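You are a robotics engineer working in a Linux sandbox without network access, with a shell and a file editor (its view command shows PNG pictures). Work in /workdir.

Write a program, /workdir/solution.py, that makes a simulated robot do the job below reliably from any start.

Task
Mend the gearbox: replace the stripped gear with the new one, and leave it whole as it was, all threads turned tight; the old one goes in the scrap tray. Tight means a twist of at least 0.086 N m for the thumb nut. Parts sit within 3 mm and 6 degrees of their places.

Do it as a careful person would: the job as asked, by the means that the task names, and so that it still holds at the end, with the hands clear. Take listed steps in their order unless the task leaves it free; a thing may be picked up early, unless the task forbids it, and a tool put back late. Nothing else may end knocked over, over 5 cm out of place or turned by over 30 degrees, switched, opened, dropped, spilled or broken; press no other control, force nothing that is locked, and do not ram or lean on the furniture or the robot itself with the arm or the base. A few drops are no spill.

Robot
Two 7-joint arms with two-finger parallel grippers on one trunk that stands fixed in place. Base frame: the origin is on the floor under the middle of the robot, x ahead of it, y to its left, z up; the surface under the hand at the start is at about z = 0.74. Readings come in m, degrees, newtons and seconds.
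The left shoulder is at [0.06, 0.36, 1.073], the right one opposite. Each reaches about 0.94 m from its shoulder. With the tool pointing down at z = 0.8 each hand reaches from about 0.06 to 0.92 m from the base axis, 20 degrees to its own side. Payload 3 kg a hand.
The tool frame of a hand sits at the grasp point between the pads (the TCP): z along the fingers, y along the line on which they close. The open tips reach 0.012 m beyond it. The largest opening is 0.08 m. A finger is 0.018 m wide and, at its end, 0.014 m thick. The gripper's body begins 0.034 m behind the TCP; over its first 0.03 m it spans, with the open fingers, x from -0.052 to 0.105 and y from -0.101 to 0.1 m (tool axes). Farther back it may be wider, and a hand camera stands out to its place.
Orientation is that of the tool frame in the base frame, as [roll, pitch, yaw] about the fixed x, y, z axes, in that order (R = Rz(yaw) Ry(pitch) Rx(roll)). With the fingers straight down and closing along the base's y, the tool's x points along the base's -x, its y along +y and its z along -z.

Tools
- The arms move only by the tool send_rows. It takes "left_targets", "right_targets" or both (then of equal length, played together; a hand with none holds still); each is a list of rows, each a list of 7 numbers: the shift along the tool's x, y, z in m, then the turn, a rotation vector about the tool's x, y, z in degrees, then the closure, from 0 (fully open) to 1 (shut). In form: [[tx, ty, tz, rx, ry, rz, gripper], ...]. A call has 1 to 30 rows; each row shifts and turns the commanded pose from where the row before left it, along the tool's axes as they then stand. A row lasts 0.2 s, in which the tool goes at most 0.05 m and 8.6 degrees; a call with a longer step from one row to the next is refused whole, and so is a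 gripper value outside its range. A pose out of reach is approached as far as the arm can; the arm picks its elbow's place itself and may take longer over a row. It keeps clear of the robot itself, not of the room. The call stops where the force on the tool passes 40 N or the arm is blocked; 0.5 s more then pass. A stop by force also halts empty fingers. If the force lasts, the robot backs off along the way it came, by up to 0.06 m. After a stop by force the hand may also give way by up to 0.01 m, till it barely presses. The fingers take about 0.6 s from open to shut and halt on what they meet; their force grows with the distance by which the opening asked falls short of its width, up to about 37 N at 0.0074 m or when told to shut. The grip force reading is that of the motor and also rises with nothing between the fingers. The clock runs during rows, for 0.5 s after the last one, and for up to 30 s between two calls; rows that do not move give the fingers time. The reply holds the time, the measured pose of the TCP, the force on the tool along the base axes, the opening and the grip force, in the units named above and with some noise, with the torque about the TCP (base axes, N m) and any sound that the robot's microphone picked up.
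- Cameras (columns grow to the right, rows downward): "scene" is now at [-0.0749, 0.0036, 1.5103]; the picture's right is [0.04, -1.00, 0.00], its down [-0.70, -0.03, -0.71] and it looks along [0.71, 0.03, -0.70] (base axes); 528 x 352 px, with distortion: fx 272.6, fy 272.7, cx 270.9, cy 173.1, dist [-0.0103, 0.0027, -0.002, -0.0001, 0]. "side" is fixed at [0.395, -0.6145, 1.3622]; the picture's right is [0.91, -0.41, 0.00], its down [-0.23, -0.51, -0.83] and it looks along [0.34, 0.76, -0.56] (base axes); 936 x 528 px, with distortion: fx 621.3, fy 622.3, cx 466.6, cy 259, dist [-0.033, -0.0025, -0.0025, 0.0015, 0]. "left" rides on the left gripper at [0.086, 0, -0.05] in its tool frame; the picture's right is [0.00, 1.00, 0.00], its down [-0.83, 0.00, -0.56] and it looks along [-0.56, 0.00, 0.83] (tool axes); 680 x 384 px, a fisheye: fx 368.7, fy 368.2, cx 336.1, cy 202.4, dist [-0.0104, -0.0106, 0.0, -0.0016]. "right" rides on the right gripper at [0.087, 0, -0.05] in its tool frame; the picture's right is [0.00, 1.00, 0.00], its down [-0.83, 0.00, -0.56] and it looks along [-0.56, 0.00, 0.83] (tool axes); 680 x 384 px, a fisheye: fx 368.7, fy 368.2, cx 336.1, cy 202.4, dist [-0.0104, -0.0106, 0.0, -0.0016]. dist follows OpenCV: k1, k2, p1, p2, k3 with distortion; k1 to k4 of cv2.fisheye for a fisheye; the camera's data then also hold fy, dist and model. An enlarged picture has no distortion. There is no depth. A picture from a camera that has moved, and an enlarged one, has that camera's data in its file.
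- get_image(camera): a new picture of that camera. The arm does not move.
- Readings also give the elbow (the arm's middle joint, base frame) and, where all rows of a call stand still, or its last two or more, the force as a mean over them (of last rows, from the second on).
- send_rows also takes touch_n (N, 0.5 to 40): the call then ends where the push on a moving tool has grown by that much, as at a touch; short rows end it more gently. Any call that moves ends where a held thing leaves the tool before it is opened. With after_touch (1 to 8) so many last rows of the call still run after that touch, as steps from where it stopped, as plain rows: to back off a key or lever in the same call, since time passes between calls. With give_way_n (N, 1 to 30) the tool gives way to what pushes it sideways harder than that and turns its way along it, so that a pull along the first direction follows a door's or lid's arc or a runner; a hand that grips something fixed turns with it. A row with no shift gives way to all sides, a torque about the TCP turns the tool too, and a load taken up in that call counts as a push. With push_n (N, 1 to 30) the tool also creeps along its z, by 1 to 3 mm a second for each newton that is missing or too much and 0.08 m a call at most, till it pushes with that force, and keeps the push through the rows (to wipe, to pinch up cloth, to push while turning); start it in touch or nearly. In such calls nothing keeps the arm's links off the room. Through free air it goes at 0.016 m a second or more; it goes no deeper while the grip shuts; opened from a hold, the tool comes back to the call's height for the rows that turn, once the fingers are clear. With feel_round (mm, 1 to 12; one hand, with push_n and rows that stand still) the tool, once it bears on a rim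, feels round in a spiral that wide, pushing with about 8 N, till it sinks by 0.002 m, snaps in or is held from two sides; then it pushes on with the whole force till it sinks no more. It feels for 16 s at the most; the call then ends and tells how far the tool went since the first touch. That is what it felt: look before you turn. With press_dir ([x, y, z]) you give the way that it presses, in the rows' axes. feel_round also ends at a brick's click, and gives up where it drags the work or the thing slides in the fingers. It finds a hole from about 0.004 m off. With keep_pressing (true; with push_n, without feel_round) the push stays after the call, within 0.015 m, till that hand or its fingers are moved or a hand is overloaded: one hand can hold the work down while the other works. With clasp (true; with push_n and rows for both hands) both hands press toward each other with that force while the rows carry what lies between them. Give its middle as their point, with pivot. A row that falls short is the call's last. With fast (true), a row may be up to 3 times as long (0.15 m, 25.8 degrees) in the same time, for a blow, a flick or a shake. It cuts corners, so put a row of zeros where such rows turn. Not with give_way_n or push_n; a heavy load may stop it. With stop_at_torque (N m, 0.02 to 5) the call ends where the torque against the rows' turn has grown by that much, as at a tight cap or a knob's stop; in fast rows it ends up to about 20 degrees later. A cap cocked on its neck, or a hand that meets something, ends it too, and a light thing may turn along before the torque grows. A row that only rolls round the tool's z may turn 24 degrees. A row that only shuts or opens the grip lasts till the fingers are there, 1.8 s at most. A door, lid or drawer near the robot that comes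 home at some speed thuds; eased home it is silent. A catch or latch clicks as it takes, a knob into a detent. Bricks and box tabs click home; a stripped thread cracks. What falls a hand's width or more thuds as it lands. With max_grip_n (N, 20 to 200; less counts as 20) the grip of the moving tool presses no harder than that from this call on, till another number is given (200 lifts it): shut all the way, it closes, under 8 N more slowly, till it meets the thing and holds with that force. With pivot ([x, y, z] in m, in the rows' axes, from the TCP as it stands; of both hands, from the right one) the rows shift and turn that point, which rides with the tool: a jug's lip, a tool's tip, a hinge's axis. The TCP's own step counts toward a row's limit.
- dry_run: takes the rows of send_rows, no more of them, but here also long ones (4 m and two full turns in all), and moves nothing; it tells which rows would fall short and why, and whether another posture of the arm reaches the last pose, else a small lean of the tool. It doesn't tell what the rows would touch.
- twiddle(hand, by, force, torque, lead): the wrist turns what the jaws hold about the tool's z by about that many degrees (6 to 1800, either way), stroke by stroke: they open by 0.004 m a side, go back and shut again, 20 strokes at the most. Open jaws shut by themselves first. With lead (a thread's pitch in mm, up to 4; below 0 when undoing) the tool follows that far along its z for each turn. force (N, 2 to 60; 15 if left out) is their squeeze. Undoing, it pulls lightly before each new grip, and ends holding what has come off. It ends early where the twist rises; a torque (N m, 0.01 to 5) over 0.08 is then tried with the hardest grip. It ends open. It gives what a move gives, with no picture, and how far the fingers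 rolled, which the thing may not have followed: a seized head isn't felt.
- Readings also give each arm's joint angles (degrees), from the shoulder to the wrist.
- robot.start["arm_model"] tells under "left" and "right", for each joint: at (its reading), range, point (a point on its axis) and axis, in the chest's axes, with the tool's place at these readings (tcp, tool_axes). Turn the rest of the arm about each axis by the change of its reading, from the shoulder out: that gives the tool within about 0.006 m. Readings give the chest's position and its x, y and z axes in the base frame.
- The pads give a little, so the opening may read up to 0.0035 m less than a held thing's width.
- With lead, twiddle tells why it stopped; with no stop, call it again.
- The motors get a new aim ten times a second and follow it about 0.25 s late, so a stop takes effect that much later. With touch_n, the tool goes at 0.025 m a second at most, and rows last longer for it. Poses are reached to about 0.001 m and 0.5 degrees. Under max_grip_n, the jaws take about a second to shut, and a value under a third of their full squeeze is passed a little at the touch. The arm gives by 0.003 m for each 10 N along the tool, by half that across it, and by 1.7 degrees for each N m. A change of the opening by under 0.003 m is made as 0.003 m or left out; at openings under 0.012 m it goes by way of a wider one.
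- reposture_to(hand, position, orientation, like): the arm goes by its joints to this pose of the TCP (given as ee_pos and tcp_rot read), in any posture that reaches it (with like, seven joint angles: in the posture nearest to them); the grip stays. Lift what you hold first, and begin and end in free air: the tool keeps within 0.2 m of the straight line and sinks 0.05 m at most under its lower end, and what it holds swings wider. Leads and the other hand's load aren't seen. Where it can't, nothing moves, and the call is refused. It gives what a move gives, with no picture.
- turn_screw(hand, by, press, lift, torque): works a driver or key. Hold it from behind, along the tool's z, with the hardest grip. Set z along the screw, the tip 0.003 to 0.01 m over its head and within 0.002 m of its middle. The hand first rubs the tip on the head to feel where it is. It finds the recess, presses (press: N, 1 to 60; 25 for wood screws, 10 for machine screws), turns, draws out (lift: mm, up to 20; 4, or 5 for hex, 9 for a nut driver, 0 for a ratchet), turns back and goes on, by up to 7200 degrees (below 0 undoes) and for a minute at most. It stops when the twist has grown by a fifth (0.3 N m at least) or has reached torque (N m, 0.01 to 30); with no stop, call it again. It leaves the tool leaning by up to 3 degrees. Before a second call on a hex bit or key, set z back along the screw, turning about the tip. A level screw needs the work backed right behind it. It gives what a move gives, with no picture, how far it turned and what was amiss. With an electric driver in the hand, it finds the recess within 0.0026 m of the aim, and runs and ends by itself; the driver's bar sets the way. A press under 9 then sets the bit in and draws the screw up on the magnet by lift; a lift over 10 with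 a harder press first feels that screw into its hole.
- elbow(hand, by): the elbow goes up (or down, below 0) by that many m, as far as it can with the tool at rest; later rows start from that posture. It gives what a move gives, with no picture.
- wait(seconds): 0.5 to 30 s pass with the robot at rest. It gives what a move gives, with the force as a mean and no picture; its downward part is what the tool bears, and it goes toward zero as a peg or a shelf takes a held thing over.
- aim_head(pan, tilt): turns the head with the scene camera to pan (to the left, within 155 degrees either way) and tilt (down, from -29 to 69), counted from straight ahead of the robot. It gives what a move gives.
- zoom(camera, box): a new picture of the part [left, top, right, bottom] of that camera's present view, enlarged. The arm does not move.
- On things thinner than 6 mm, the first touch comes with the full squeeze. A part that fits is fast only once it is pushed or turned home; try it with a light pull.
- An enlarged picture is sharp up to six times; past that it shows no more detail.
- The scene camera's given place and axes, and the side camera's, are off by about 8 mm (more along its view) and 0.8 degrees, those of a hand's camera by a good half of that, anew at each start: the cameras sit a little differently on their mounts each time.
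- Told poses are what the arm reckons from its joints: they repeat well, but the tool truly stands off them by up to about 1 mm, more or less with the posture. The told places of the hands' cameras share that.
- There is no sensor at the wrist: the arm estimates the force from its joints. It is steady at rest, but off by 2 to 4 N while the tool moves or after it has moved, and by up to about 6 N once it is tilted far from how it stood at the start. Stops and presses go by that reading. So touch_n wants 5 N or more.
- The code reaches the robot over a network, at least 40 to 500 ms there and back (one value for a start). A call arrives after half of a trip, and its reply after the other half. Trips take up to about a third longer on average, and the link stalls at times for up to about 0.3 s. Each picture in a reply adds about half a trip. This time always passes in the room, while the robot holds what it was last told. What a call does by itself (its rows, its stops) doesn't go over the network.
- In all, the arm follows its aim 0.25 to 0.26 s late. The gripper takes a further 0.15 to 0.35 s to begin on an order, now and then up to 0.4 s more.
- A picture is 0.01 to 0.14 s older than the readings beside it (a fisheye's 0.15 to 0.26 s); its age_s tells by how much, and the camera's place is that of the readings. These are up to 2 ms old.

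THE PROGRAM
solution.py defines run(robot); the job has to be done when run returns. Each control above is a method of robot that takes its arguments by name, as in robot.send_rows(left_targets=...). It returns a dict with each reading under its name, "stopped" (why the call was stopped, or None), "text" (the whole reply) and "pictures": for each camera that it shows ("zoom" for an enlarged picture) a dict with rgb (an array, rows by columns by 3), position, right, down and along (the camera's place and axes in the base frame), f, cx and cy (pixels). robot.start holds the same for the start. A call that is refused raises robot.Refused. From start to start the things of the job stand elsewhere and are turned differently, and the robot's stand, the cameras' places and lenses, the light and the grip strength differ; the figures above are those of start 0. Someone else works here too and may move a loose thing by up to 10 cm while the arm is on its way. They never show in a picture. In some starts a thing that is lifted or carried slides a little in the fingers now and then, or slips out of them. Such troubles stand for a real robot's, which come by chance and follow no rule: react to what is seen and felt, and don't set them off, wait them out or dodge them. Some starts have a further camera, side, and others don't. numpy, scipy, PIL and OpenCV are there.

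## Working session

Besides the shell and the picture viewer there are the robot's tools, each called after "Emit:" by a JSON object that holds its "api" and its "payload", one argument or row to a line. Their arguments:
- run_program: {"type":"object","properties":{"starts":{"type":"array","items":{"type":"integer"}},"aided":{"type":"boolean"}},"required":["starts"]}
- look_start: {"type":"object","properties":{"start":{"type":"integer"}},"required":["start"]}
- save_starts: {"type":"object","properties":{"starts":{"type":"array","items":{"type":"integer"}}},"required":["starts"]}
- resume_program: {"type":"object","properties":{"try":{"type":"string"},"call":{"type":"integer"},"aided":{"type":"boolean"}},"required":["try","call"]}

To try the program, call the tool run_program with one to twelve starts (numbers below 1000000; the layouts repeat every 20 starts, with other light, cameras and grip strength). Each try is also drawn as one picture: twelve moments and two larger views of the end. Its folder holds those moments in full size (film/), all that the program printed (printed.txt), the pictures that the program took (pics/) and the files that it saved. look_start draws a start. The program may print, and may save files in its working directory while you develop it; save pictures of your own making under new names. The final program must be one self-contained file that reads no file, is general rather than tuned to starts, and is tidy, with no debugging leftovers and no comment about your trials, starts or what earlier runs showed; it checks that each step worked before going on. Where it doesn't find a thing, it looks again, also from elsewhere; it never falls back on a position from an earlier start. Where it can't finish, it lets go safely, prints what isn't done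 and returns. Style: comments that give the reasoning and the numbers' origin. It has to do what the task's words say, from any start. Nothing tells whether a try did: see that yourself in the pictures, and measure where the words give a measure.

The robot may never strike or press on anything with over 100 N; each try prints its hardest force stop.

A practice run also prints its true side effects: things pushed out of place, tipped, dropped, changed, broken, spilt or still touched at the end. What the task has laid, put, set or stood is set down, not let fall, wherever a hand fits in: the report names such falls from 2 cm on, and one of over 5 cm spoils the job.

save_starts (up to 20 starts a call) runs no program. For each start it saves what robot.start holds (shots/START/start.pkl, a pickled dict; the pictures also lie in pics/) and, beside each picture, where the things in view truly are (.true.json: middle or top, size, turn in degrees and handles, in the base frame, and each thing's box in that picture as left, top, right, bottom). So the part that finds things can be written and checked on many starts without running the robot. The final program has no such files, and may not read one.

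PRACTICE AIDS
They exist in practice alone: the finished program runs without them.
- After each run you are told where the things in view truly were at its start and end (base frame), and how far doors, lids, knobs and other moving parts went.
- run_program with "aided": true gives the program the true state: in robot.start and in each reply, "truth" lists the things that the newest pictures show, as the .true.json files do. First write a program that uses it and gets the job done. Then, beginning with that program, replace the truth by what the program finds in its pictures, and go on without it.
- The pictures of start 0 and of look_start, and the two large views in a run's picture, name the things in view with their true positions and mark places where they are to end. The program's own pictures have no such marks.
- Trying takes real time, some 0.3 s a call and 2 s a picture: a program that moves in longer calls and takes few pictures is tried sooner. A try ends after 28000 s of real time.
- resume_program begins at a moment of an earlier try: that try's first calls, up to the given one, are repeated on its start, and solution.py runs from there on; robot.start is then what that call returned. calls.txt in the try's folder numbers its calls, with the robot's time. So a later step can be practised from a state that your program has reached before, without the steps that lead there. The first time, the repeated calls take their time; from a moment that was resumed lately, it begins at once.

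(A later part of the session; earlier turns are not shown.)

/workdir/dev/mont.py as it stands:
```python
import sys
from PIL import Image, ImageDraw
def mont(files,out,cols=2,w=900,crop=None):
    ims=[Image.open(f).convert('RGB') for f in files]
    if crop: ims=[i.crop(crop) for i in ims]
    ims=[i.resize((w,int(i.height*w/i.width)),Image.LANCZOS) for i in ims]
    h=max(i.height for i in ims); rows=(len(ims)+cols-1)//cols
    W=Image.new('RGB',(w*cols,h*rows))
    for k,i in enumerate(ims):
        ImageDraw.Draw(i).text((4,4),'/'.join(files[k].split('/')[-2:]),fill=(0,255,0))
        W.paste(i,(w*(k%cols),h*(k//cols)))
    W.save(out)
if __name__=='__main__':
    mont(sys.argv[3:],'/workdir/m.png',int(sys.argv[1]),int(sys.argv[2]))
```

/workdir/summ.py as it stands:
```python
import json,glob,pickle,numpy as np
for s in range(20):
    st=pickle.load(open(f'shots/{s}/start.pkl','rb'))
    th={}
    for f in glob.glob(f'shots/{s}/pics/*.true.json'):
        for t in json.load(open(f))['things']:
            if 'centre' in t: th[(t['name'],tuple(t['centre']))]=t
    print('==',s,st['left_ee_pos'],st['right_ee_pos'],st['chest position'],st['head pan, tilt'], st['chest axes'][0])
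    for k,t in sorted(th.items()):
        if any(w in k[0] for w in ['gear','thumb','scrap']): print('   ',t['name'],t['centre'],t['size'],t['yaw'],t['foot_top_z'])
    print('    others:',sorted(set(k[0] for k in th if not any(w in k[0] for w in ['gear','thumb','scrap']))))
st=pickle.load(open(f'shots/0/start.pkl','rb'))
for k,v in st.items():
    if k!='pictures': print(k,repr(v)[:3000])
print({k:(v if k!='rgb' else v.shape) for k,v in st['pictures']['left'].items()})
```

```bash
cd /workdir && python summ.py 2>&1 | grep -v "thumb nut\|others" | cut -c1-170 | head -120
```

```text
== 0 [0.6059, 0.2731, 1.1109] [0.5437, -0.1964, 1.1228] [0.0, -0.0, 1.0729] [2.3, 44.6] [1.0, 0.0, 0.0]
    gearbox cover [0.692, 0.004, 0.829] [0.124, 0.056, 0.034] -90.0 [0.812, 0.846]
    new gear [0.648, 0.153, 0.754] [0.037, 0.037, 0.028] 41.0 [0.74, 0.768]
    scrap tray [0.644, -0.179, 0.751] [0.1, 0.1, 0.022] -80.0 [0.74, 0.762]
== 1 [0.5937, 0.2274, 1.1159] [0.4791, -0.3473, 1.0923] [0.0002, 0.0001, 1.0731] [-3.4, 46.9] [1.0, 0.0004, 0.0]
    gearbox cover [0.592, -0.096, 0.829] [0.124, 0.056, 0.034] -90.0 [0.812, 0.846]
    new gear [0.526, 0.13, 0.754] [0.037, 0.037, 0.028] 110.0 [0.74, 0.768]
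    scrap tray [0.627, -0.258, 0.751] [0.1, 0.1, 0.022] -88.0 [0.74, 0.762]
== 2 [0.6372, 0.2661, 1.0484] [0.5326, -0.3292, 1.0615] [0.0001, 0.0001, 1.0731] [0.5, 48.4] [1.0, 0.0, 0.0]
    gearbox cover [0.592, -0.046, 0.829] [0.124, 0.056, 0.034] -90.0 [0.812, 0.846]
    new gear [0.628, 0.126, 0.754] [0.037, 0.037, 0.028] 131.0 [0.74, 0.768]
    scrap tray [0.598, -0.222, 0.751] [0.1, 0.1, 0.022] -106.0 [0.74, 0.762]
== 3 [0.5333, 0.2084, 1.1369] [0.5419, -0.2564, 1.0954] [0.0001, -0.0001, 1.0731] [-8.9, 58.9] [1.0, 0.0, 0.0]
    gearbox cover [0.592, 0.004, 0.829] [0.124, 0.056, 0.034] -90.0 [0.812, 0.846]
    gearbox leaflet [0.81, 0.055, 0.873] [0.42, 0.193, 0.265] -93.0 [0.74, 1.005]
    new gear [0.465, 0.129, 0.754] [0.037, 0.037, 0.028] 35.0 [0.74, 0.768]
    scrap tray [0.592, -0.185, 0.751] [0.1, 0.1, 0.022] -163.0 [0.74, 0.762]
== 4 [0.643, 0.2454, 1.0543] [0.5725, -0.2155, 1.0718] [-0.0, 0.0001, 1.073] [3.6, 47.8] [1.0, 0.0004, 0.0]
    gearbox cover [0.592, 0.054, 0.829] [0.124, 0.056, 0.034] -90.0 [0.812, 0.846]
    gearbox leaflet [0.878, 0.013, 0.873] [0.42, 0.193, 0.265] -103.0 [0.74, 1.005]
    new gear [0.689, 0.104, 0.754] [0.037, 0.037, 0.028] -144.0 [0.74, 0.768]
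    scrap tray [0.622, -0.145, 0.751] [0.1, 0.1, 0.022] 153.0 [0.74, 0.762]
== 5 [0.6151, 0.2652, 1.1397] [0.5326, -0.1446, 1.1094] [-0.0, 0.0, 1.073] [4.1, 47.5] [1.0, 0.0004, 0.0]
    gearbox cover [0.592, 0.054, 0.829] [0.124, 0.056, 0.034] -90.0 [0.812, 0.846]
    gearbox leaflet [0.821, 0.143, 0.873] [0.42, 0.193, 0.265] -93.0 [0.74, 1.005]
    new gear [0.666, 0.059, 0.754] [0.037, 0.037, 0.028] 112.0 [0.74, 0.768]
    scrap tray [0.621, -0.103, 0.751] [0.1, 0.1, 0.022] -161.0 [0.74, 0.762]
== 6 [0.6251, 0.2635, 1.0553] [0.5248, -0.2859, 1.0558] [0.0, -0.0001, 1.0731] [-6.8, 45.6] [1.0, 0.0, 0.0]
    gearbox cover [0.592, 0.004, 0.829] [0.124, 0.056, 0.034] -90.0 [0.812, 0.846]
    gearbox leaflet [0.901, 0.042, 0.873] [0.42, 0.193, 0.265] -87.0 [0.74, 1.005]
    new gear [0.672, 0.094, 0.754] [0.037, 0.037, 0.028] 15.0 [0.74, 0.768]
    scrap tray [0.646, -0.195, 0.751] [0.1, 0.1, 0.022] -116.0 [0.74, 0.762]
== 7 [0.5386, 0.1772, 1.0697] [0.5512, -0.366, 1.0433] [0.0001, -0.0001, 1.0732] [-10.2, 50.7] [1.0, 0.0004, 0.0]
    gearbox cover [0.592, -0.046, 0.829] [0.124, 0.056, 0.034] -90.0 [0.812, 0.846]
    new gear [0.395, 0.009, 0.754] [0.037, 0.037, 0.028] -170.0 [0.74, 0.768]
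    scrap tray [0.635, -0.208, 0.751] [0.1, 0.1, 0.022] 92.0 [0.74, 0.762]
== 8 [0.4808, 0.0701, 1.0415] [0.5252, -0.4039, 1.1255] [0.0001, 0.0001, 1.0729] [-18.5, 50.5] [1.0, 0.0, 0.0]
    gearbox cover [0.592, -0.096, 0.829] [0.124, 0.056, 0.034] -90.0 [0.812, 0.846]
    new gear [0.492, -0.124, 0.754] [0.037, 0.037, 0.028] -140.0 [0.74, 0.768]
    scrap tray [0.523, -0.27, 0.751] [0.1, 0.1, 0.022] -90.0 [0.74, 0.762]
== 9 [0.5185, 0.2908, 1.1092] [0.6159, -0.1201, 1.0479] [-0.0001, -0.0001, 1.073] [-3.2, 45.5] [1.0, 0.0, 0.0]
    gearbox cover [0.742, 0.104, 0.829] [0.124, 0.056, 0.034] -90.0 [0.812, 0.846]
    gearbox leaflet [0.95, 0.089, 0.873] [0.42, 0.193, 0.265] -93.0 [0.74, 1.005]
    new gear [0.587, 0.106, 0.754] [0.037, 0.037, 0.028] 62.0 [0.74, 0.768]
    scrap tray [0.688, -0.076, 0.751] [0.1, 0.1, 0.022] -81.0 [0.74, 0.762]
== 10 [0.5102, 0.2367, 1.0841] [0.6383, -0.2466, 1.1114] [0.0001, -0.0001, 1.073] [9.4, 47.7] [1.0, 0.0004, 0.0]
    gearbox cover [0.692, 0.054, 0.829] [0.124, 0.056, 0.034] -90.0 [0.812, 0.846]
    new gear [0.49, 0.147, 0.754] [0.037, 0.037, 0.028] -74.0 [0.74, 0.768]
    scrap tray [0.581, -0.057, 0.751] [0.1, 0.1, 0.022] -66.0 [0.74, 0.762]
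== 11 [0.4749, 0.3656, 1.0791] [0.4051, -0.0651, 1.0846] [0.0, 0.0, 1.0728] [8.4, 43.3] [1.0, 0.0, 0.0]
    gearbox cover [0.692, 0.104, 0.829] [0.124, 0.056, 0.034] -90.0 [0.812, 0.846]
    new gear [0.67, -0.038, 0.754] [0.037, 0.037, 0.028] -20.0 [0.74, 0.768]
    scrap tray [0.653, 0.292, 0.751] [0.1, 0.1, 0.022] 134.0 [0.74, 0.762]
== 12 [0.6185, 0.1395, 1.1291] [0.5798, -0.2807, 1.0933] [-0.0001, 0.0001, 1.0731] [-11.1, 48.0] [1.0, 0.0, 0.0]
    gearbox cover [0.642, -0.046, 0.829] [0.124, 0.056, 0.034] -90.0 [0.812, 0.846]
    new gear [0.466, -0.108, 0.754] [0.037, 0.037, 0.028] 53.0 [0.74, 0.768]
    scrap tray [0.698, -0.22, 0.751] [0.1, 0.1, 0.022] -70.0 [0.74, 0.762]
== 13 [0.5144, 0.1742, 1.0584] [0.6334, -0.2275, 1.0438] [0.0001, -0.0001, 1.0731] [-9.3, 49.2] [1.0, 0.0004, 0.0]
    gearbox cover [0.642, 0.004, 0.829] [0.124, 0.056, 0.034] -90.0 [0.812, 0.846]
    new gear [0.743, -0.018, 0.754] [0.037, 0.037, 0.028] 64.0 [0.74, 0.768]
    scrap tray [0.514, -0.091, 0.751] [0.1, 0.1, 0.022] -89.0 [0.74, 0.762]
== 14 [0.5435, 0.2829, 1.0467] [0.6289, -0.1932, 1.1033] [-0.0001, 0.0001, 1.073] [0.9, 47.3] [1.0, 0.0004, 0.0]
    gearbox cover [0.592, 0.054, 0.829] [0.124, 0.056, 0.034] -90.0 [0.812, 0.846]
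    gearbox leaflet [0.849, 0.137, 0.873] [0.42, 0.193, 0.265] -71.0 [0.74, 1.005]
    new gear [0.515, 0.241, 0.754] [0.037, 0.037, 0.028] 101.0 [0.74, 0.768]
    scrap tray [0.571, -0.108, 0.751] [0.1, 0.1, 0.022] 48.0 [0.74, 0.762]
== 15 [0.484, 0.2874, 1.1319] [0.56, -0.1364, 1.1099] [0.0001, 0.0, 1.073] [3.6, 44.3] [1.0, 0.0, 0.0]
    gearbox cover [0.642, 0.054, 0.829] [0.124, 0.056, 0.034] -90.0 [0.812, 0.846]
    new gear [0.609, 0.263, 0.754] [0.037, 0.037, 0.028] 108.0 [0.74, 0.768]
    scrap tray [0.671, -0.135, 0.751] [0.1, 0.1, 0.022] -74.0 [0.74, 0.762]
== 16 [0.4914, 0.2368, 1.0556] [0.5875, -0.1564, 1.0642] [0.0, 0.0002, 1.0731] [-0.4, 48.6] [1.0, 0.0004, 0.0]
    gearbox cover [0.592, 0.054, 0.829] [0.124, 0.056, 0.034] -90.0 [0.812, 0.846]
    gearbox leaflet [0.833, 0.151, 0.873] [0.42, 0.193, 0.265] -71.0 [0.74, 1.005]
    new gear [0.474, 0.151, 0.754] [0.037, 0.037, 0.028] 137.0 [0.74, 0.768]
    scrap tray [0.546, -0.122, 0.751] [0.1, 0.1, 0.022] -91.0 [0.74, 0.762]
== 17 [0.534, 0.3102, 1.0666] [0.6253, -0.1553, 1.1196] [-0.0, 0.0, 1.073] [-3.2, 44.8] [1.0, 0.0004, 0.0]
    gearbox cover [0.642, 0.054, 0.829] [0.124, 0.056, 0.034] -90.0 [0.812, 0.846]
    new gear [0.64, 0.202, 0.754] [0.037, 0.037, 0.028] -25.0 [0.74, 0.768]
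    scrap tray [0.681, -0.15, 0.751] [0.1, 0.1, 0.022] -102.0 [0.74, 0.762]
== 18 [0.5374, 0.2389, 1.0806] [0.5913, -0.17, 1.1183] [0.0001, -0.0001, 1.073] [3.3, 43.8] [1.0, 0.0004, 0.0]
    gearbox cover [0.742, 0.004, 0.829] [0.124, 0.056, 0.034] -90.0 [0.812, 0.846]
    new gear [0.702, 0.193, 0.754] [0.037, 0.037, 0.028] 137.0 [0.74, 0.768]
    scrap tray [0.629, -0.136, 0.751] [0.1, 0.1, 0.022] -84.0 [0.74, 0.762]
== 19 [0.4783, 0.259, 1.1259] [0.6136, -0.1198, 1.1038] [0.0001, 0.0001, 1.073] [5.5, 46.1] [1.0, 0.0, 0.0]
    gearbox cover [0.592, 0.054, 0.829] [0.124, 0.056, 0.034] -90.0 [0.812, 0.846]
    gearbox leaflet [0.885, 0.06, 0.873] [0.42, 0.193, 0.265] -97.0 [0.74, 1.005]
    new gear [0.555, 0.288, 0.754] [0.037, 0.037, 0.028] -160.0 [0.74, 0.768]
    scrap tray [0.64, -0.127, 0.751] [0.1, 0.1, 0.022] 147.0 [0.74, 0.762]
stopped None
text 'time_s: 0.0\nleft_ee_pos: [0.6059, 0.2731, 1.1109]\nleft_tcp_rot: [-180.0, 0.0, -180.0]\nleft_contact_force: [0.0, 0.0, 0.0]\nleft_ft_torque: [0.0, 0.0, 0.0]\nleft_
time_s 0.0
left_ee_pos [0.6059, 0.2731, 1.1109]
left_tcp_rot [-180.0, 0.0, -180.0]
left_contact_force [0.0, 0.0, 0.0]
left_ft_torque [0.0, 0.0, 0.0]
left_opening 0.08
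left_grasp_force 0.1
left_joint angles [6.6, -0.7, 2.4, 113.4, 0.0, 67.3, 9.1]
left_elbow [0.138, 0.347, 1.39]
right_ee_pos [0.5437, -0.1964, 1.1228]
right_tcp_rot [180.0, 0.0, -180.0]
right_contact_force [0.0, 0.0, 0.0]
right_ft_torque [0.0, 0.0, 0.0]
right_opening 0.08
right_grasp_force 0.2
right_joint angles [12.7, -8.4, 5.7, 120.5, 0.9, 67.9, 18.0]
right_elbow [0.0921, -0.3439, 1.3981]
chest position [0.0, -0.0, 1.0729]
chest axes [[1.0, 0.0, 0.0], [0.0, 1.0, 0.0], [0.0, 0.0, 1.0]]
head pan, tilt [2.3, 44.6]
arm_model {'left': {'at': [6.64, -0.69, 2.42, 113.38, 0.0, 67.32, 9.05], 'range': [[-164.0, 164.0], [-99.0, 99.0], [-164.0, 164.0], [6.0, 174.0], [-164.0, 164.0], [-33.0,
{'position': array([0.519 , 0.2732, 1.1603]), 'right': array([-1.4e-03,  1.0e+00,  9.0e-04]), 'down': array([8.275e-01, 6.000e-04, 5.615e-01]), 'along': array([ 0.5615,  
```

```bash
cd /workdir && ls shots/0 shots/0/pics runs/006_start0 runs/007_start0 runs/011_start5 && python dev/mont.py 2 900 runs/011_start5/s1.png runs/011_start5/v5.png runs/011_start5/v1.png runs/011_start5/h0.png
```

```text
runs/006_start0:
calls.txt
d0.pkl
d0.png
d1.pkl
d1.png
d2.pkl
d2.png
d3.pkl
d3.png
d4.pkl
d4.png
d5.pkl
d5.png
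d6.pkl
d6.png
d7.pkl
d7.png
d8.pkl
d8.png
d9.pkl
d9.png
film
film.png
pics
printed.txt
solution.py

runs/007_start0:
calls.txt
e0.pkl
e0.png
e1.pkl
e1.png
e2.pkl
e2.png
e3.pkl
e3.png
e4.pkl
e4.png
film
film.png
ng_a.pkl
ng_a.png
ng_b.pkl
ng_b.png
og_a.pkl
og_a.png
og_b.pkl
og_b.png
pics
printed.txt
sg_a.pkl
sg_a.png
sg_b.pkl
sg_b.png
solution.py
sp_a.pkl
sp_a.png
sp_b.pkl
sp_b.png

runs/011_start5:
c0.pkl
c0.png
c1.pkl
c1.png
c2.pkl
c2.png
c3.pkl
c3.png
c4.pkl
c4.png
c5.pkl
c5.png
c6.pkl
c6.png
calls.txt
film
film.png
h0.pkl
h0.png
pics
printed.txt
s0.pkl
s0.png
s1.pkl
s1.png
solution.py
v1.pkl
v1.png
v5.pkl
v5.png

shots/0:
pics
start.pkl

shots/0/pics:
000_left.json
000_left.png
000_left.true.json
000_right.json
000_right.png
000_right.true.json
000_scene.json
000_scene.png
000_scene.true.json
000_side.json
000_side.png
000_side.true.json
```

View /workdir/m.png

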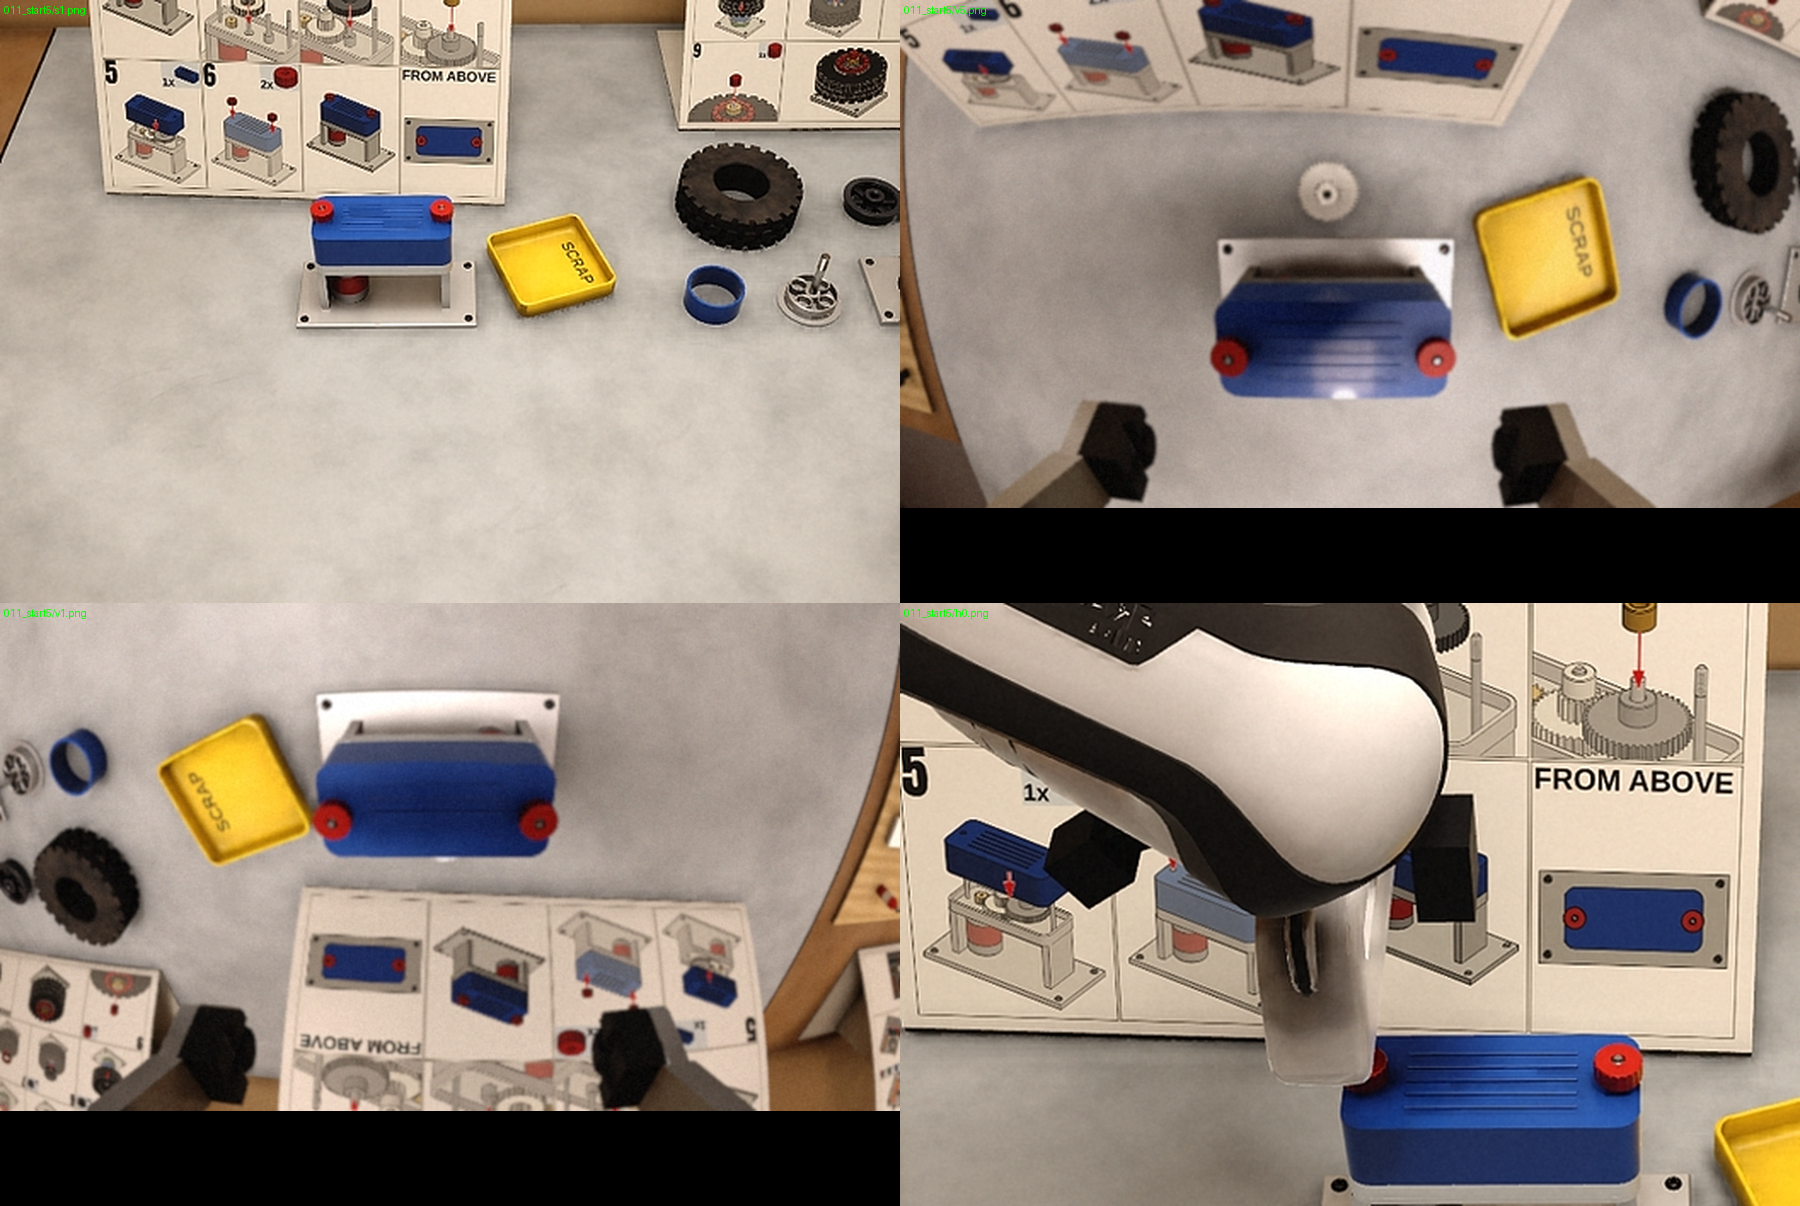

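```bash
cd /workdir && python dev/mont.py 4 450 runs/007_start0/{sp_a,sp_b,og_a,og_b,sg_a,sg_b,ng_a,ng_b,e0,e1,e2,e3}.png && cp m.png m2.png && python dev/mont.py 4 450 runs/006_start0/d*.png; cat dev/e6.py dev/e7.py
```

```text
def run(robot):
    d=Dev(robot); h='right'
    take(d,h,[0.692,-0.017],0.8455,tag='sp'); tr(d,'brass spacer','output gear')
    setdown(d,h,[0.42,-0.12],0.7535); tr(d,'brass spacer')
    take(d,h,[0.692,-0.017],0.8365,tag='og'); tr(d,'output gear','stripped gear')
    setdown(d,h,[0.47,-0.19],0.7615); tr(d,'output gear')
    take(d,h,[0.692,0.013],0.834,tag='sg'); tr(d,'stripped gear')
    setdown(d,h,[0.644,-0.179],0.773); tr(d,'stripped gear')
    d.go(h,[0.692,0.004,0.93],down(0),g=0.0)
    d.pic(h,'e0',[226,60,446,280])
    d.go(h,[0.60,0.004,0.91],down(0,-25),g=0.0)
    d.pic(h,'e1',[226,60,446,280])
    d.pic('side','e2',[440,270,520,350])
    take(d,h,[0.648,0.153],0.769,tag='ng'); tr(d,'new gear')
    d.go(h,[0.648,0.153,0.92]); d.go(h,[0.692,0.013,0.92]); d.go(h,[0.692,0.013,0.868],show=True)
    d.pic(h,'e3',[256,200,416,360]); tr(d,'new gear')
    d.go(h,[0.692,0.013,0.830],step=0.002,touch_n=6,show=True)
    d.pic(h,'e4',[256,224,416,384]); tr(d,'new gear')
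def run(robot):
    d=Dev(robot); h='right'
    feel(d,h); tr(d,'new gear')
    d.pic(h,'f0',[256,200,416,360]); tr(d,'new gear')
    p=d.pos(h)
    if p[2]>0.836:
        d.go(h,[*p[:2],0.830],step=0.002,touch_n=6,show=True)
    d.jaw(h,0.035)
    d.go(h,[*p[:2],0.90])
    d.pic(h,'f1',[256,130,416,290]); tr(d,'new gear')
    take(d,h,[0.469,-0.189],0.762); tr(d,'output gear')
    d.go(h,[0.469,-0.189,0.92]); d.go(h,[0.692,-0.017,0.92]); d.go(h,[0.692,-0.017,0.868],show=True)
    d.go(h,[0.692,-0.017,0.833],step=0.002,touch_n=6,show=True);tr(d,'output gear')
    if d.pos(h)[2]>0.85: feel(d,h)
    p=d.pos(h)
    d.pic(h,'f2',[256,200,416,360]); tr(d,'output gear')
    if p[2]>0.839:
        d.go(h,[*p[:2],0.833],step=0.002,touch_n=6,show=True)
    d.jaw(h,0.035)
    d.go(h,[*p[:2],0.90])
    d.pic(h,'f3',[256,130,416,290]); tr(d,'new gear','output gear')
    d.pic('side','f4',[440,270,520,350])
```

View /workdir/m2.png

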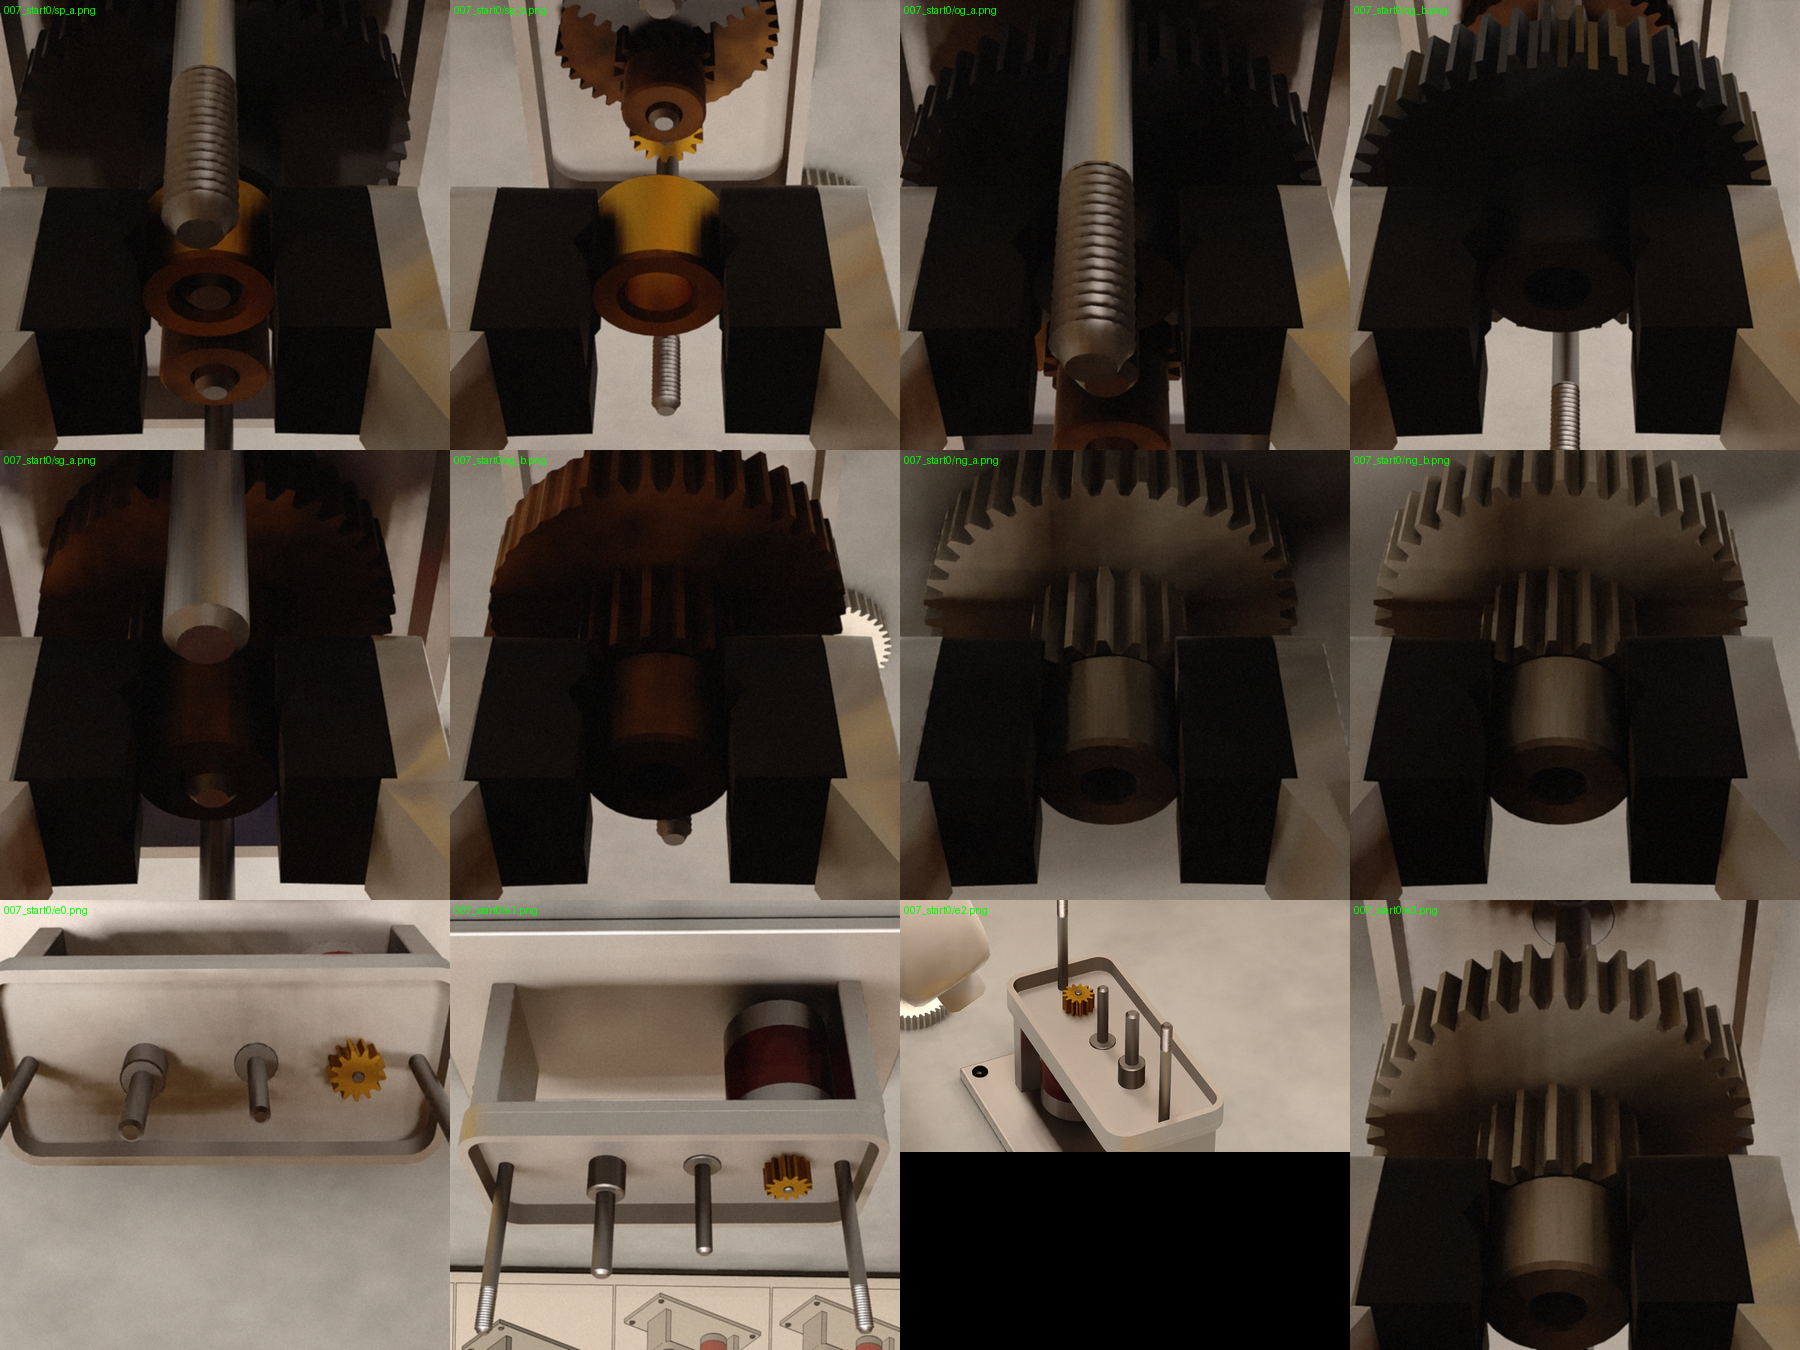

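View /workdir/m.png

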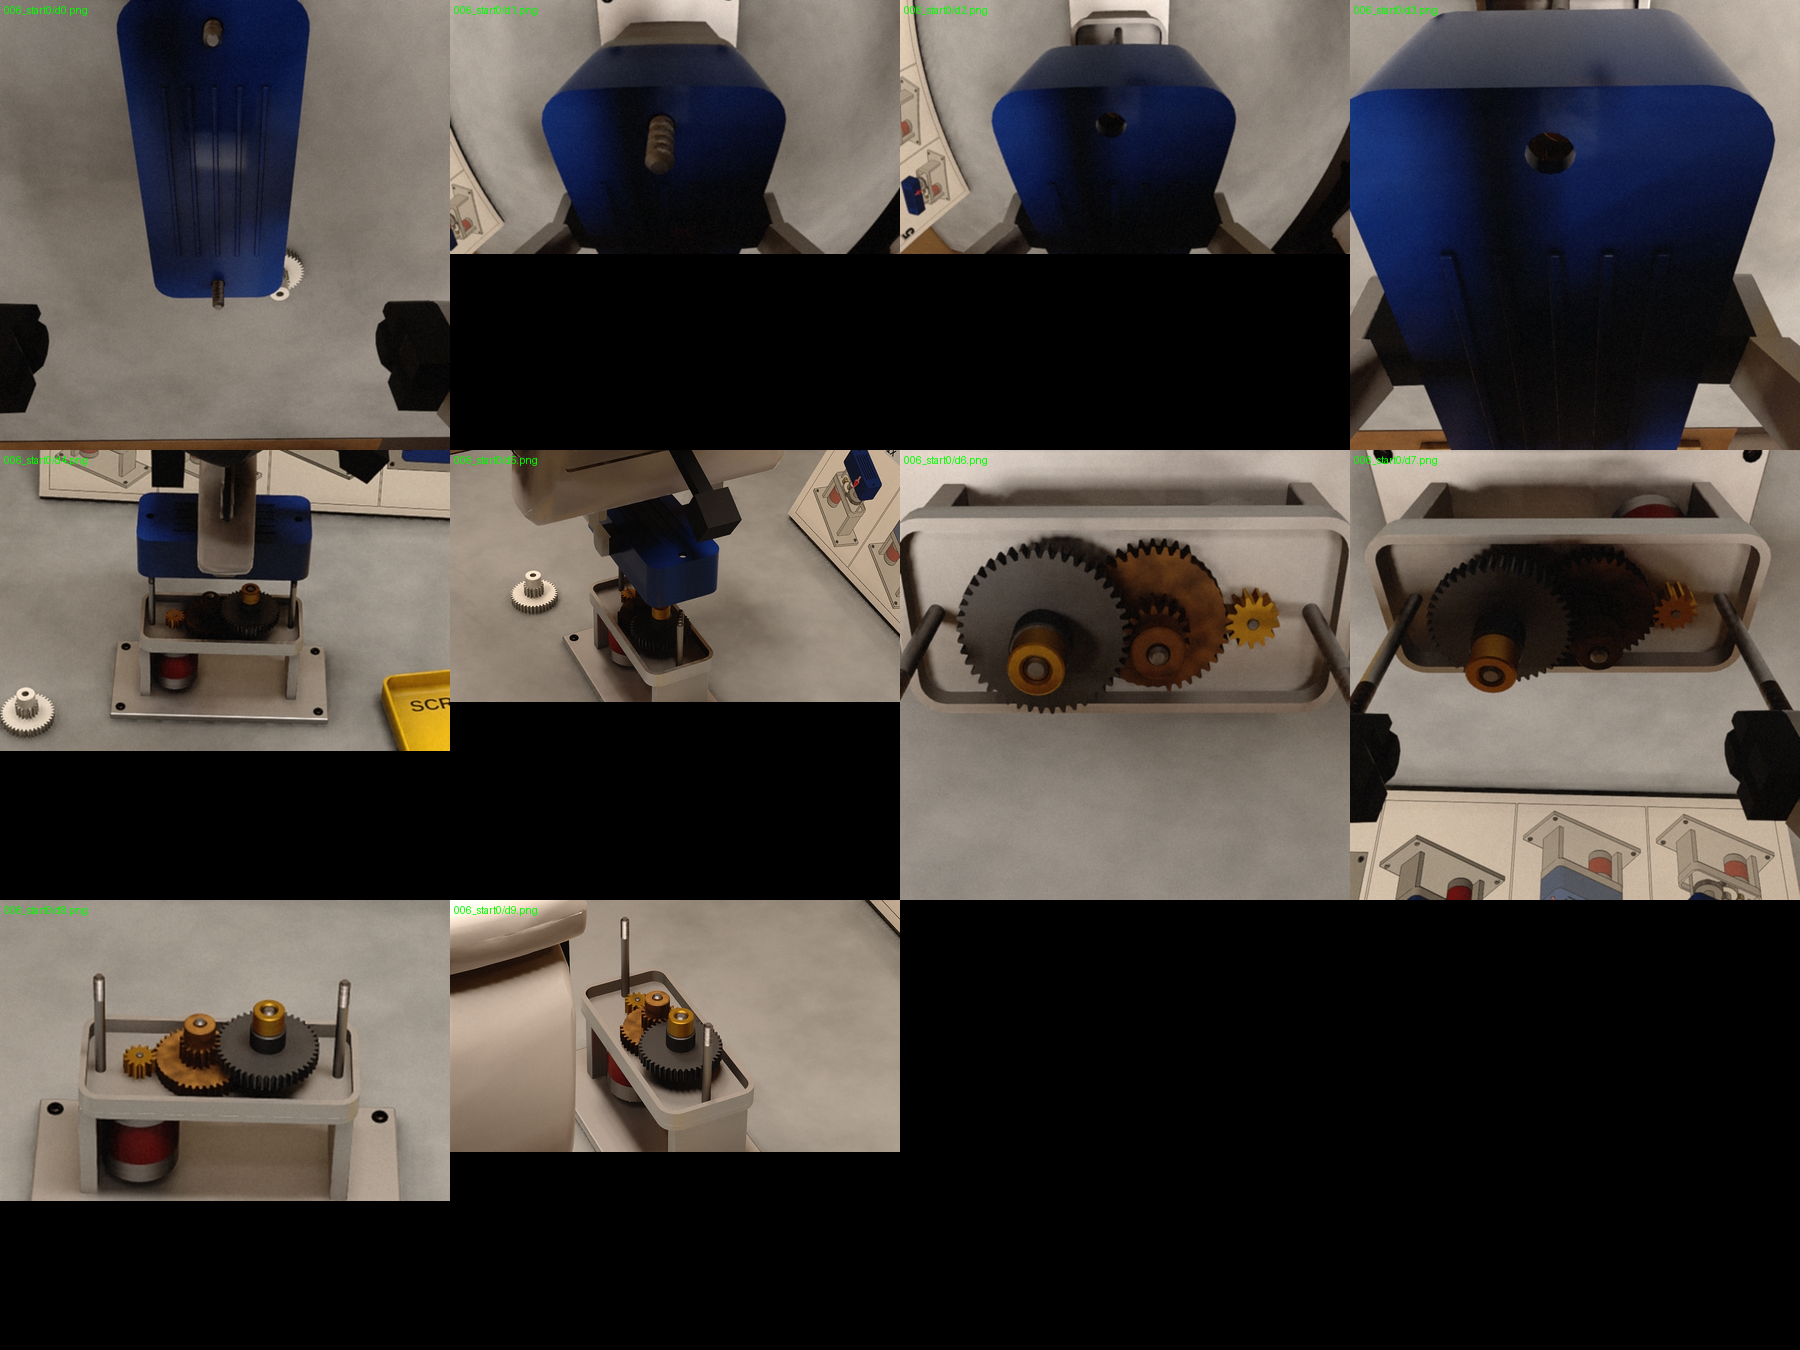

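```bash
cd /workdir && ls runs/011_start5/pics | head -12; cat runs/011_start5/pics/$(ls runs/011_start5/pics | grep json | sed -n 3p) | head -c 900; echo; python - <<'E'
import pickle
st=pickle.load(open('shots/0/start.pkl','rb'))
for h in('left','right'): print(h, st['arm_model'][h]['range'], st['arm_model'][h].keys())
for c,p in st['pictures'].items(): print(c,{k:(v if k!='rgb' else v.shape) for k,v in p.items()})
r=pickle.load(open('runs/011_start5/h0.pkl','rb'))
print({k:(v if k!='rgb' else v.shape) for k,v in r['pic'].items()})
print({k:v for k,v in r['read'].items() if k not in('truth','arm_model')})
print(r['read']['truth'][:2])
E
cat runs/010_start0/printed.txt | cut -c1-330 | tail -30
```

```text
000_left.json
000_left.png
000_right.json
000_right.png
000_scene.json
000_scene.png
000_side.json
000_side.png
005_scene.json
005_scene.png
006_zoom.json
006_zoom.png
{"position": [-0.0779, 0.0061, 1.5058], "right": [0.0717, -0.9974, 0.0], "down": [-0.7353, -0.0529, -0.6757], "along": [0.674, 0.0484, -0.7372], "f": 227.1, "cx": 270.9, "cy": 173.1, "fy": 227.2, "dist": [-0.0103, 0.0027, -0.002, -0.0001, 0], "model": "radial", "age_s": 0.028}
left [[-164.0, 164.0], [-99.0, 99.0], [-164.0, 164.0], [6.0, 174.0], [-164.0, 164.0], [-33.0, 179.0], [-209.0, 119.0]] dict_keys(['at', 'range', 'point', 'axis', 'slides', 'tcp', 'tool_axes'])
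right [[-164.0, 164.0], [-99.0, 99.0], [-164.0, 164.0], [6.0, 174.0], [-164.0, 164.0], [-33.0, 179.0], [-209.0, 119.0]] dict_keys(['at', 'range', 'point', 'axis', 'slides', 'tcp', 'tool_axes'])
scene {'position': array([-0.0749,  0.0036,  1.5103]), 'right': array([ 0.0399, -0.9992,  0.    ]), 'down': array([-0.7011, -0.028 , -0.7125]), 'along': array([ 0.7119,  0.0284, -0.7017]), 'f': 272.6, 'cx': 270.9, 'cy': 173.1, 'fy': 272.7, 'dist': array([-0.0103,  0.0027, -0.002 , -0.0001,  0.    ]), 'model': 'radial', 'age_s': 0.055, 'rgb': (352, 528, 3)}
right {'position': array([ 0.4567, -0.1963,  1.1727]), 'right': array([-1.e-03,  1.e+00,  4.e-04]), 'down': array([8.271e-01, 6.000e-04, 5.622e-01]), 'along': array([ 0.5622,  0.001 , -0.8271]), 'f': 368.7, 'cx': 336.1, 'cy': 202.4, 'fy': 368.2, 'dist': array([-0.0104, -0.0106,  0.    , -0.0016]), 'model': 'fisheye', 'age_s': 0.243, 'rgb': (384, 680, 3)}
left {'position': array([0.519 , 0.2732, 1.1603]), 'right': array([-1.4e-03,  1.0e+00,  9.0e-04]), 'down': array([8.275e-01, 6.000e-04, 5.615e-01]), 'along': array([ 0.5615,  0.0016, -0.8275]), 'f': 368.7, 'cx': 336.1, 'cy': 202.4, 'fy': 368.2, 'dist': array([-0.0104, -0.0106,  0.    , -0.0016]), 'model': 'fisheye', 'age_s': 0.224, 'rgb': (384, 680, 3)}
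side {'position': array([ 0.395 , -0.6145,  1.3622]), 'right': array([ 0.9129, -0.4081,  0.    ]), 'down': array([-0.229 , -0.5122, -0.8278]), 'along': array([ 0.3378,  0.7557, -0.5611]), 'f': 621.3, 'cx': 466.6, 'cy': 259.0, 'fy': 622.3, 'dist': array([-0.033 , -0.0025, -0.0025,  0.0015,  0.    ]), 'model': 'radial', 'age_s': 0.024, 'rgb': (528, 936, 3)}
{'position': array([-7.8000e-02,  1.0000e-04,  1.5051e+00]), 'right': array([ 4.e-04, -1.e+00,  0.e+00]), 'down': array([-7.425e-01, -3.000e-04, -6.699e-01]), 'along': array([ 6.699e-01,  2.000e-04, -7.425e-01]), 'f': 1330.9, 'cx': 433.5, 'cy': 376.3, 'age_s': 0.026, 'rgb': (354, 528, 3)}
{'stopped': None, 'text': '5.86 times; it has an f, cx and cy of its own', 'time_s': 38.5, 'left_ee_pos': [0.5926, 0.1068, 0.8991], 'left_tcp_rot': [-180.0, 0.1, 90.3], 'left_contact_force': [-0.2, 0.0, -1.3], 'left_ft_torque': [0.01, -0.05, -0.05], 'left_opening': 0.04, 'left_grasp_force': 0.1, 'left_joint angles': [-10.0, 25.0, 36.5, 117.9, -21.2, 43.5, -50.1], 'left_elbow': [0.259, 0.3451, 1.331], 'right_ee_pos': [0.3499, -0.4506, 1.05], 'right_tcp_rot': [-180.0, 0.0, 180.0], 'right_contact_force': [-0.8, 2.2, 0.0], 'right_ft_torque': [-0.08, -0.13, -0.05], 'right_opening': 0.08, 'right_grasp_force': 0.0, 'right_joint angles': [-0.6, -46.6, -16.2, 161.2, -12.9, 64.8, -6.3], 'right_elbow': [-0.115, -0.381, 1.3478], 'chest position': [0.0002, 0.0, 1.073], 'chest axes': [[1.0, 0.0001, -0.0002], [-0.0001, 1.0, 0.0], [0.0002, 0.0, 1.0]], 'head pan, tilt': [0.0, 47.9], "left joints allow a turn about the tool's z of": [180.0, -180.0], "right joints allow a turn about the tool's z of": [190.0, -250.0], 'taken': '', '2.75 times; it has an f, cx and cy of its own': '', 'left_mean force': [0.35, 0.03, 0.03], 'right_mean force': [-0.39, 0.57,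 0.51], '1.54 times; it has an f, cx and cy of its own': '', '1.51 times; it has an f, cx and cy of its own': '', '1.55 times; it has an f, cx and cy of its own': '', '1.56 times; it has an f, cx and cy of its own': '', '5.86 times; it has an f, cx and cy of its own': ''}
[{'name': 'new gear', 'centre': [0.666, 0.059, 0.754], 'size': [0.037, 0.037, 0.028], 'yaw': 112.0, 'tilt': 0, 'foot_top_z': [0.74, 0.768]}, {'name': 'gearbox cover', 'centre': [0.592, 0.054, 0.829], 'size': [0.124, 0.056, 0.034], 'yaw': -90.0, 'tilt': 0, 'foot_top_z': [0.812, 0.846]}]
   TRUE [('thumb nut', [0.509, -0.139, 0.746], 32.0, 0), ('thumb nut', [0.47, -0.119, 0.746], 180.0, 0)]
None
tw0.16 right t 605.6 pos [0.6919, 0.0572, 0.8617] rot [180.0, -0.4, 149.0] F [-0.4, -0.1, -1.1] T [-0.03, -0.01, -0.03] open 0.0115 gf 0.1 | stop: 
     stops so far: 1, the hardest at 40 N / fingers rolled: 90.0 / strokes: 2
   TRUE [('thumb nut', [0.509, -0.139, 0.746], 32.0, 0), ('thumb nut', [0.47, -0.119, 0.746], 180.0, 0)]
None
tw0.2 right t 619.2 pos [0.6917, 0.0573, 0.8618] rot [180.0, -0.7, 119.4] F [-0.2, 0.5, 0.5] T [-0.14, 0.03, -0.05] open 0.0115 gf 0.1 | stop: 
     stops so far: 1, the hardest at 40 N / fingers rolled: 90.0 / strokes: 2
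   TRUE [('thumb nut', [0.509, -0.139, 0.746], 32.0, 0), ('thumb nut', [0.47, -0.119, 0.746], 180.0, 0)]
None
tw0.25 right t 639.9 pos [0.6914, 0.0566, 0.8616] rot [179.8, -0.7, 149.4] F [0.0, 0.1, -1.6] T [0.01, 0.14, 0.12] open 0.0115 gf 0.1 | stop: 
     stops so far: 1, the hardest at 40 N / fingers rolled: 90.0 / strokes: 2
   TRUE [('thumb nut', [0.509, -0.139, 0.746], 32.0, 0), ('thumb nut', [0.47, -0.119, 0.746], 180.0, 0)]
None
tw0.3 right t 653.3 pos [0.6919, 0.0584, 0.8635] rot [-179.9, -1.0, 119.3] F [-0.1, -1.1, -1.1] T [0.11, 0.03, -0.04] open 0.0115 gf 0.1 | stop: 
     stops so far: 1, the hardest at 40 N / fingers rolled: 90.0 / strokes: 2
   TRUE [('thumb nut', [0.509, -0.139, 0.746], 32.0, 0), ('thumb nut', [0.47, -0.119, 0.746], 180.0, 0)]
None
tw0.4 right t 674.0 pos [0.6916, 0.0585, 0.8638] rot [179.6, -0.8, 149.1] F [-0.5, -1.4, -0.5] T [0.04, -0.12, 0.01] open 0.0115 gf 0.0 | stop: 
     stops so far: 1, the hardest at 40 N / fingers rolled: 90.0 / strokes: 2
   TRUE [('thumb nut', [0.509, -0.139, 0.746], 32.0, 0), ('thumb nut', [0.47, -0.119, 0.746], 180.0, 0)]
None
tw0.5 right t 687.9 pos [0.6918, 0.0564, 0.8645] rot [180.0, -1.2, 119.0] F [-0.1, 0.4, -1.0] T [-0.08, -0.08, -0.04] open 0.0115 gf 0.0 | stop: 
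     stops so far: 1, the hardest at 40 N / fingers rolled: 90.0 / strokes: 2
   TRUE [('thumb nut', [0.509, -0.139, 0.746], 32.0, 0), ('thumb nut', [0.47, -0.119, 0.746], 180.0, 0)]
None
tw0.7 right t 708.4 pos [0.6924, 0.0568, 0.8647] rot [179.2, -1.0, 148.9] F [-1.6, -0.7, -0.4] T [0.13, -0.22, 0.01] open 0.0115 gf 0.1 | stop: 
     stops so far: 1, the hardest at 40 N / fingers rolled: 90.0 / strokes: 2
   TRUE [('thumb nut', [0.509, -0.139, 0.746], 32.0, 0), ('thumb nut', [0.47, -0.119, 0.746], 180.0, 0)]
None
```

```bash
cd /workdir && python dev/mont.py 3 600 runs/011_start{1,9,13}/s0.png runs/011_start{1,9,13}/s1.png runs/011_start{1,9,13}/v5.png
```

```text
(no output)
```

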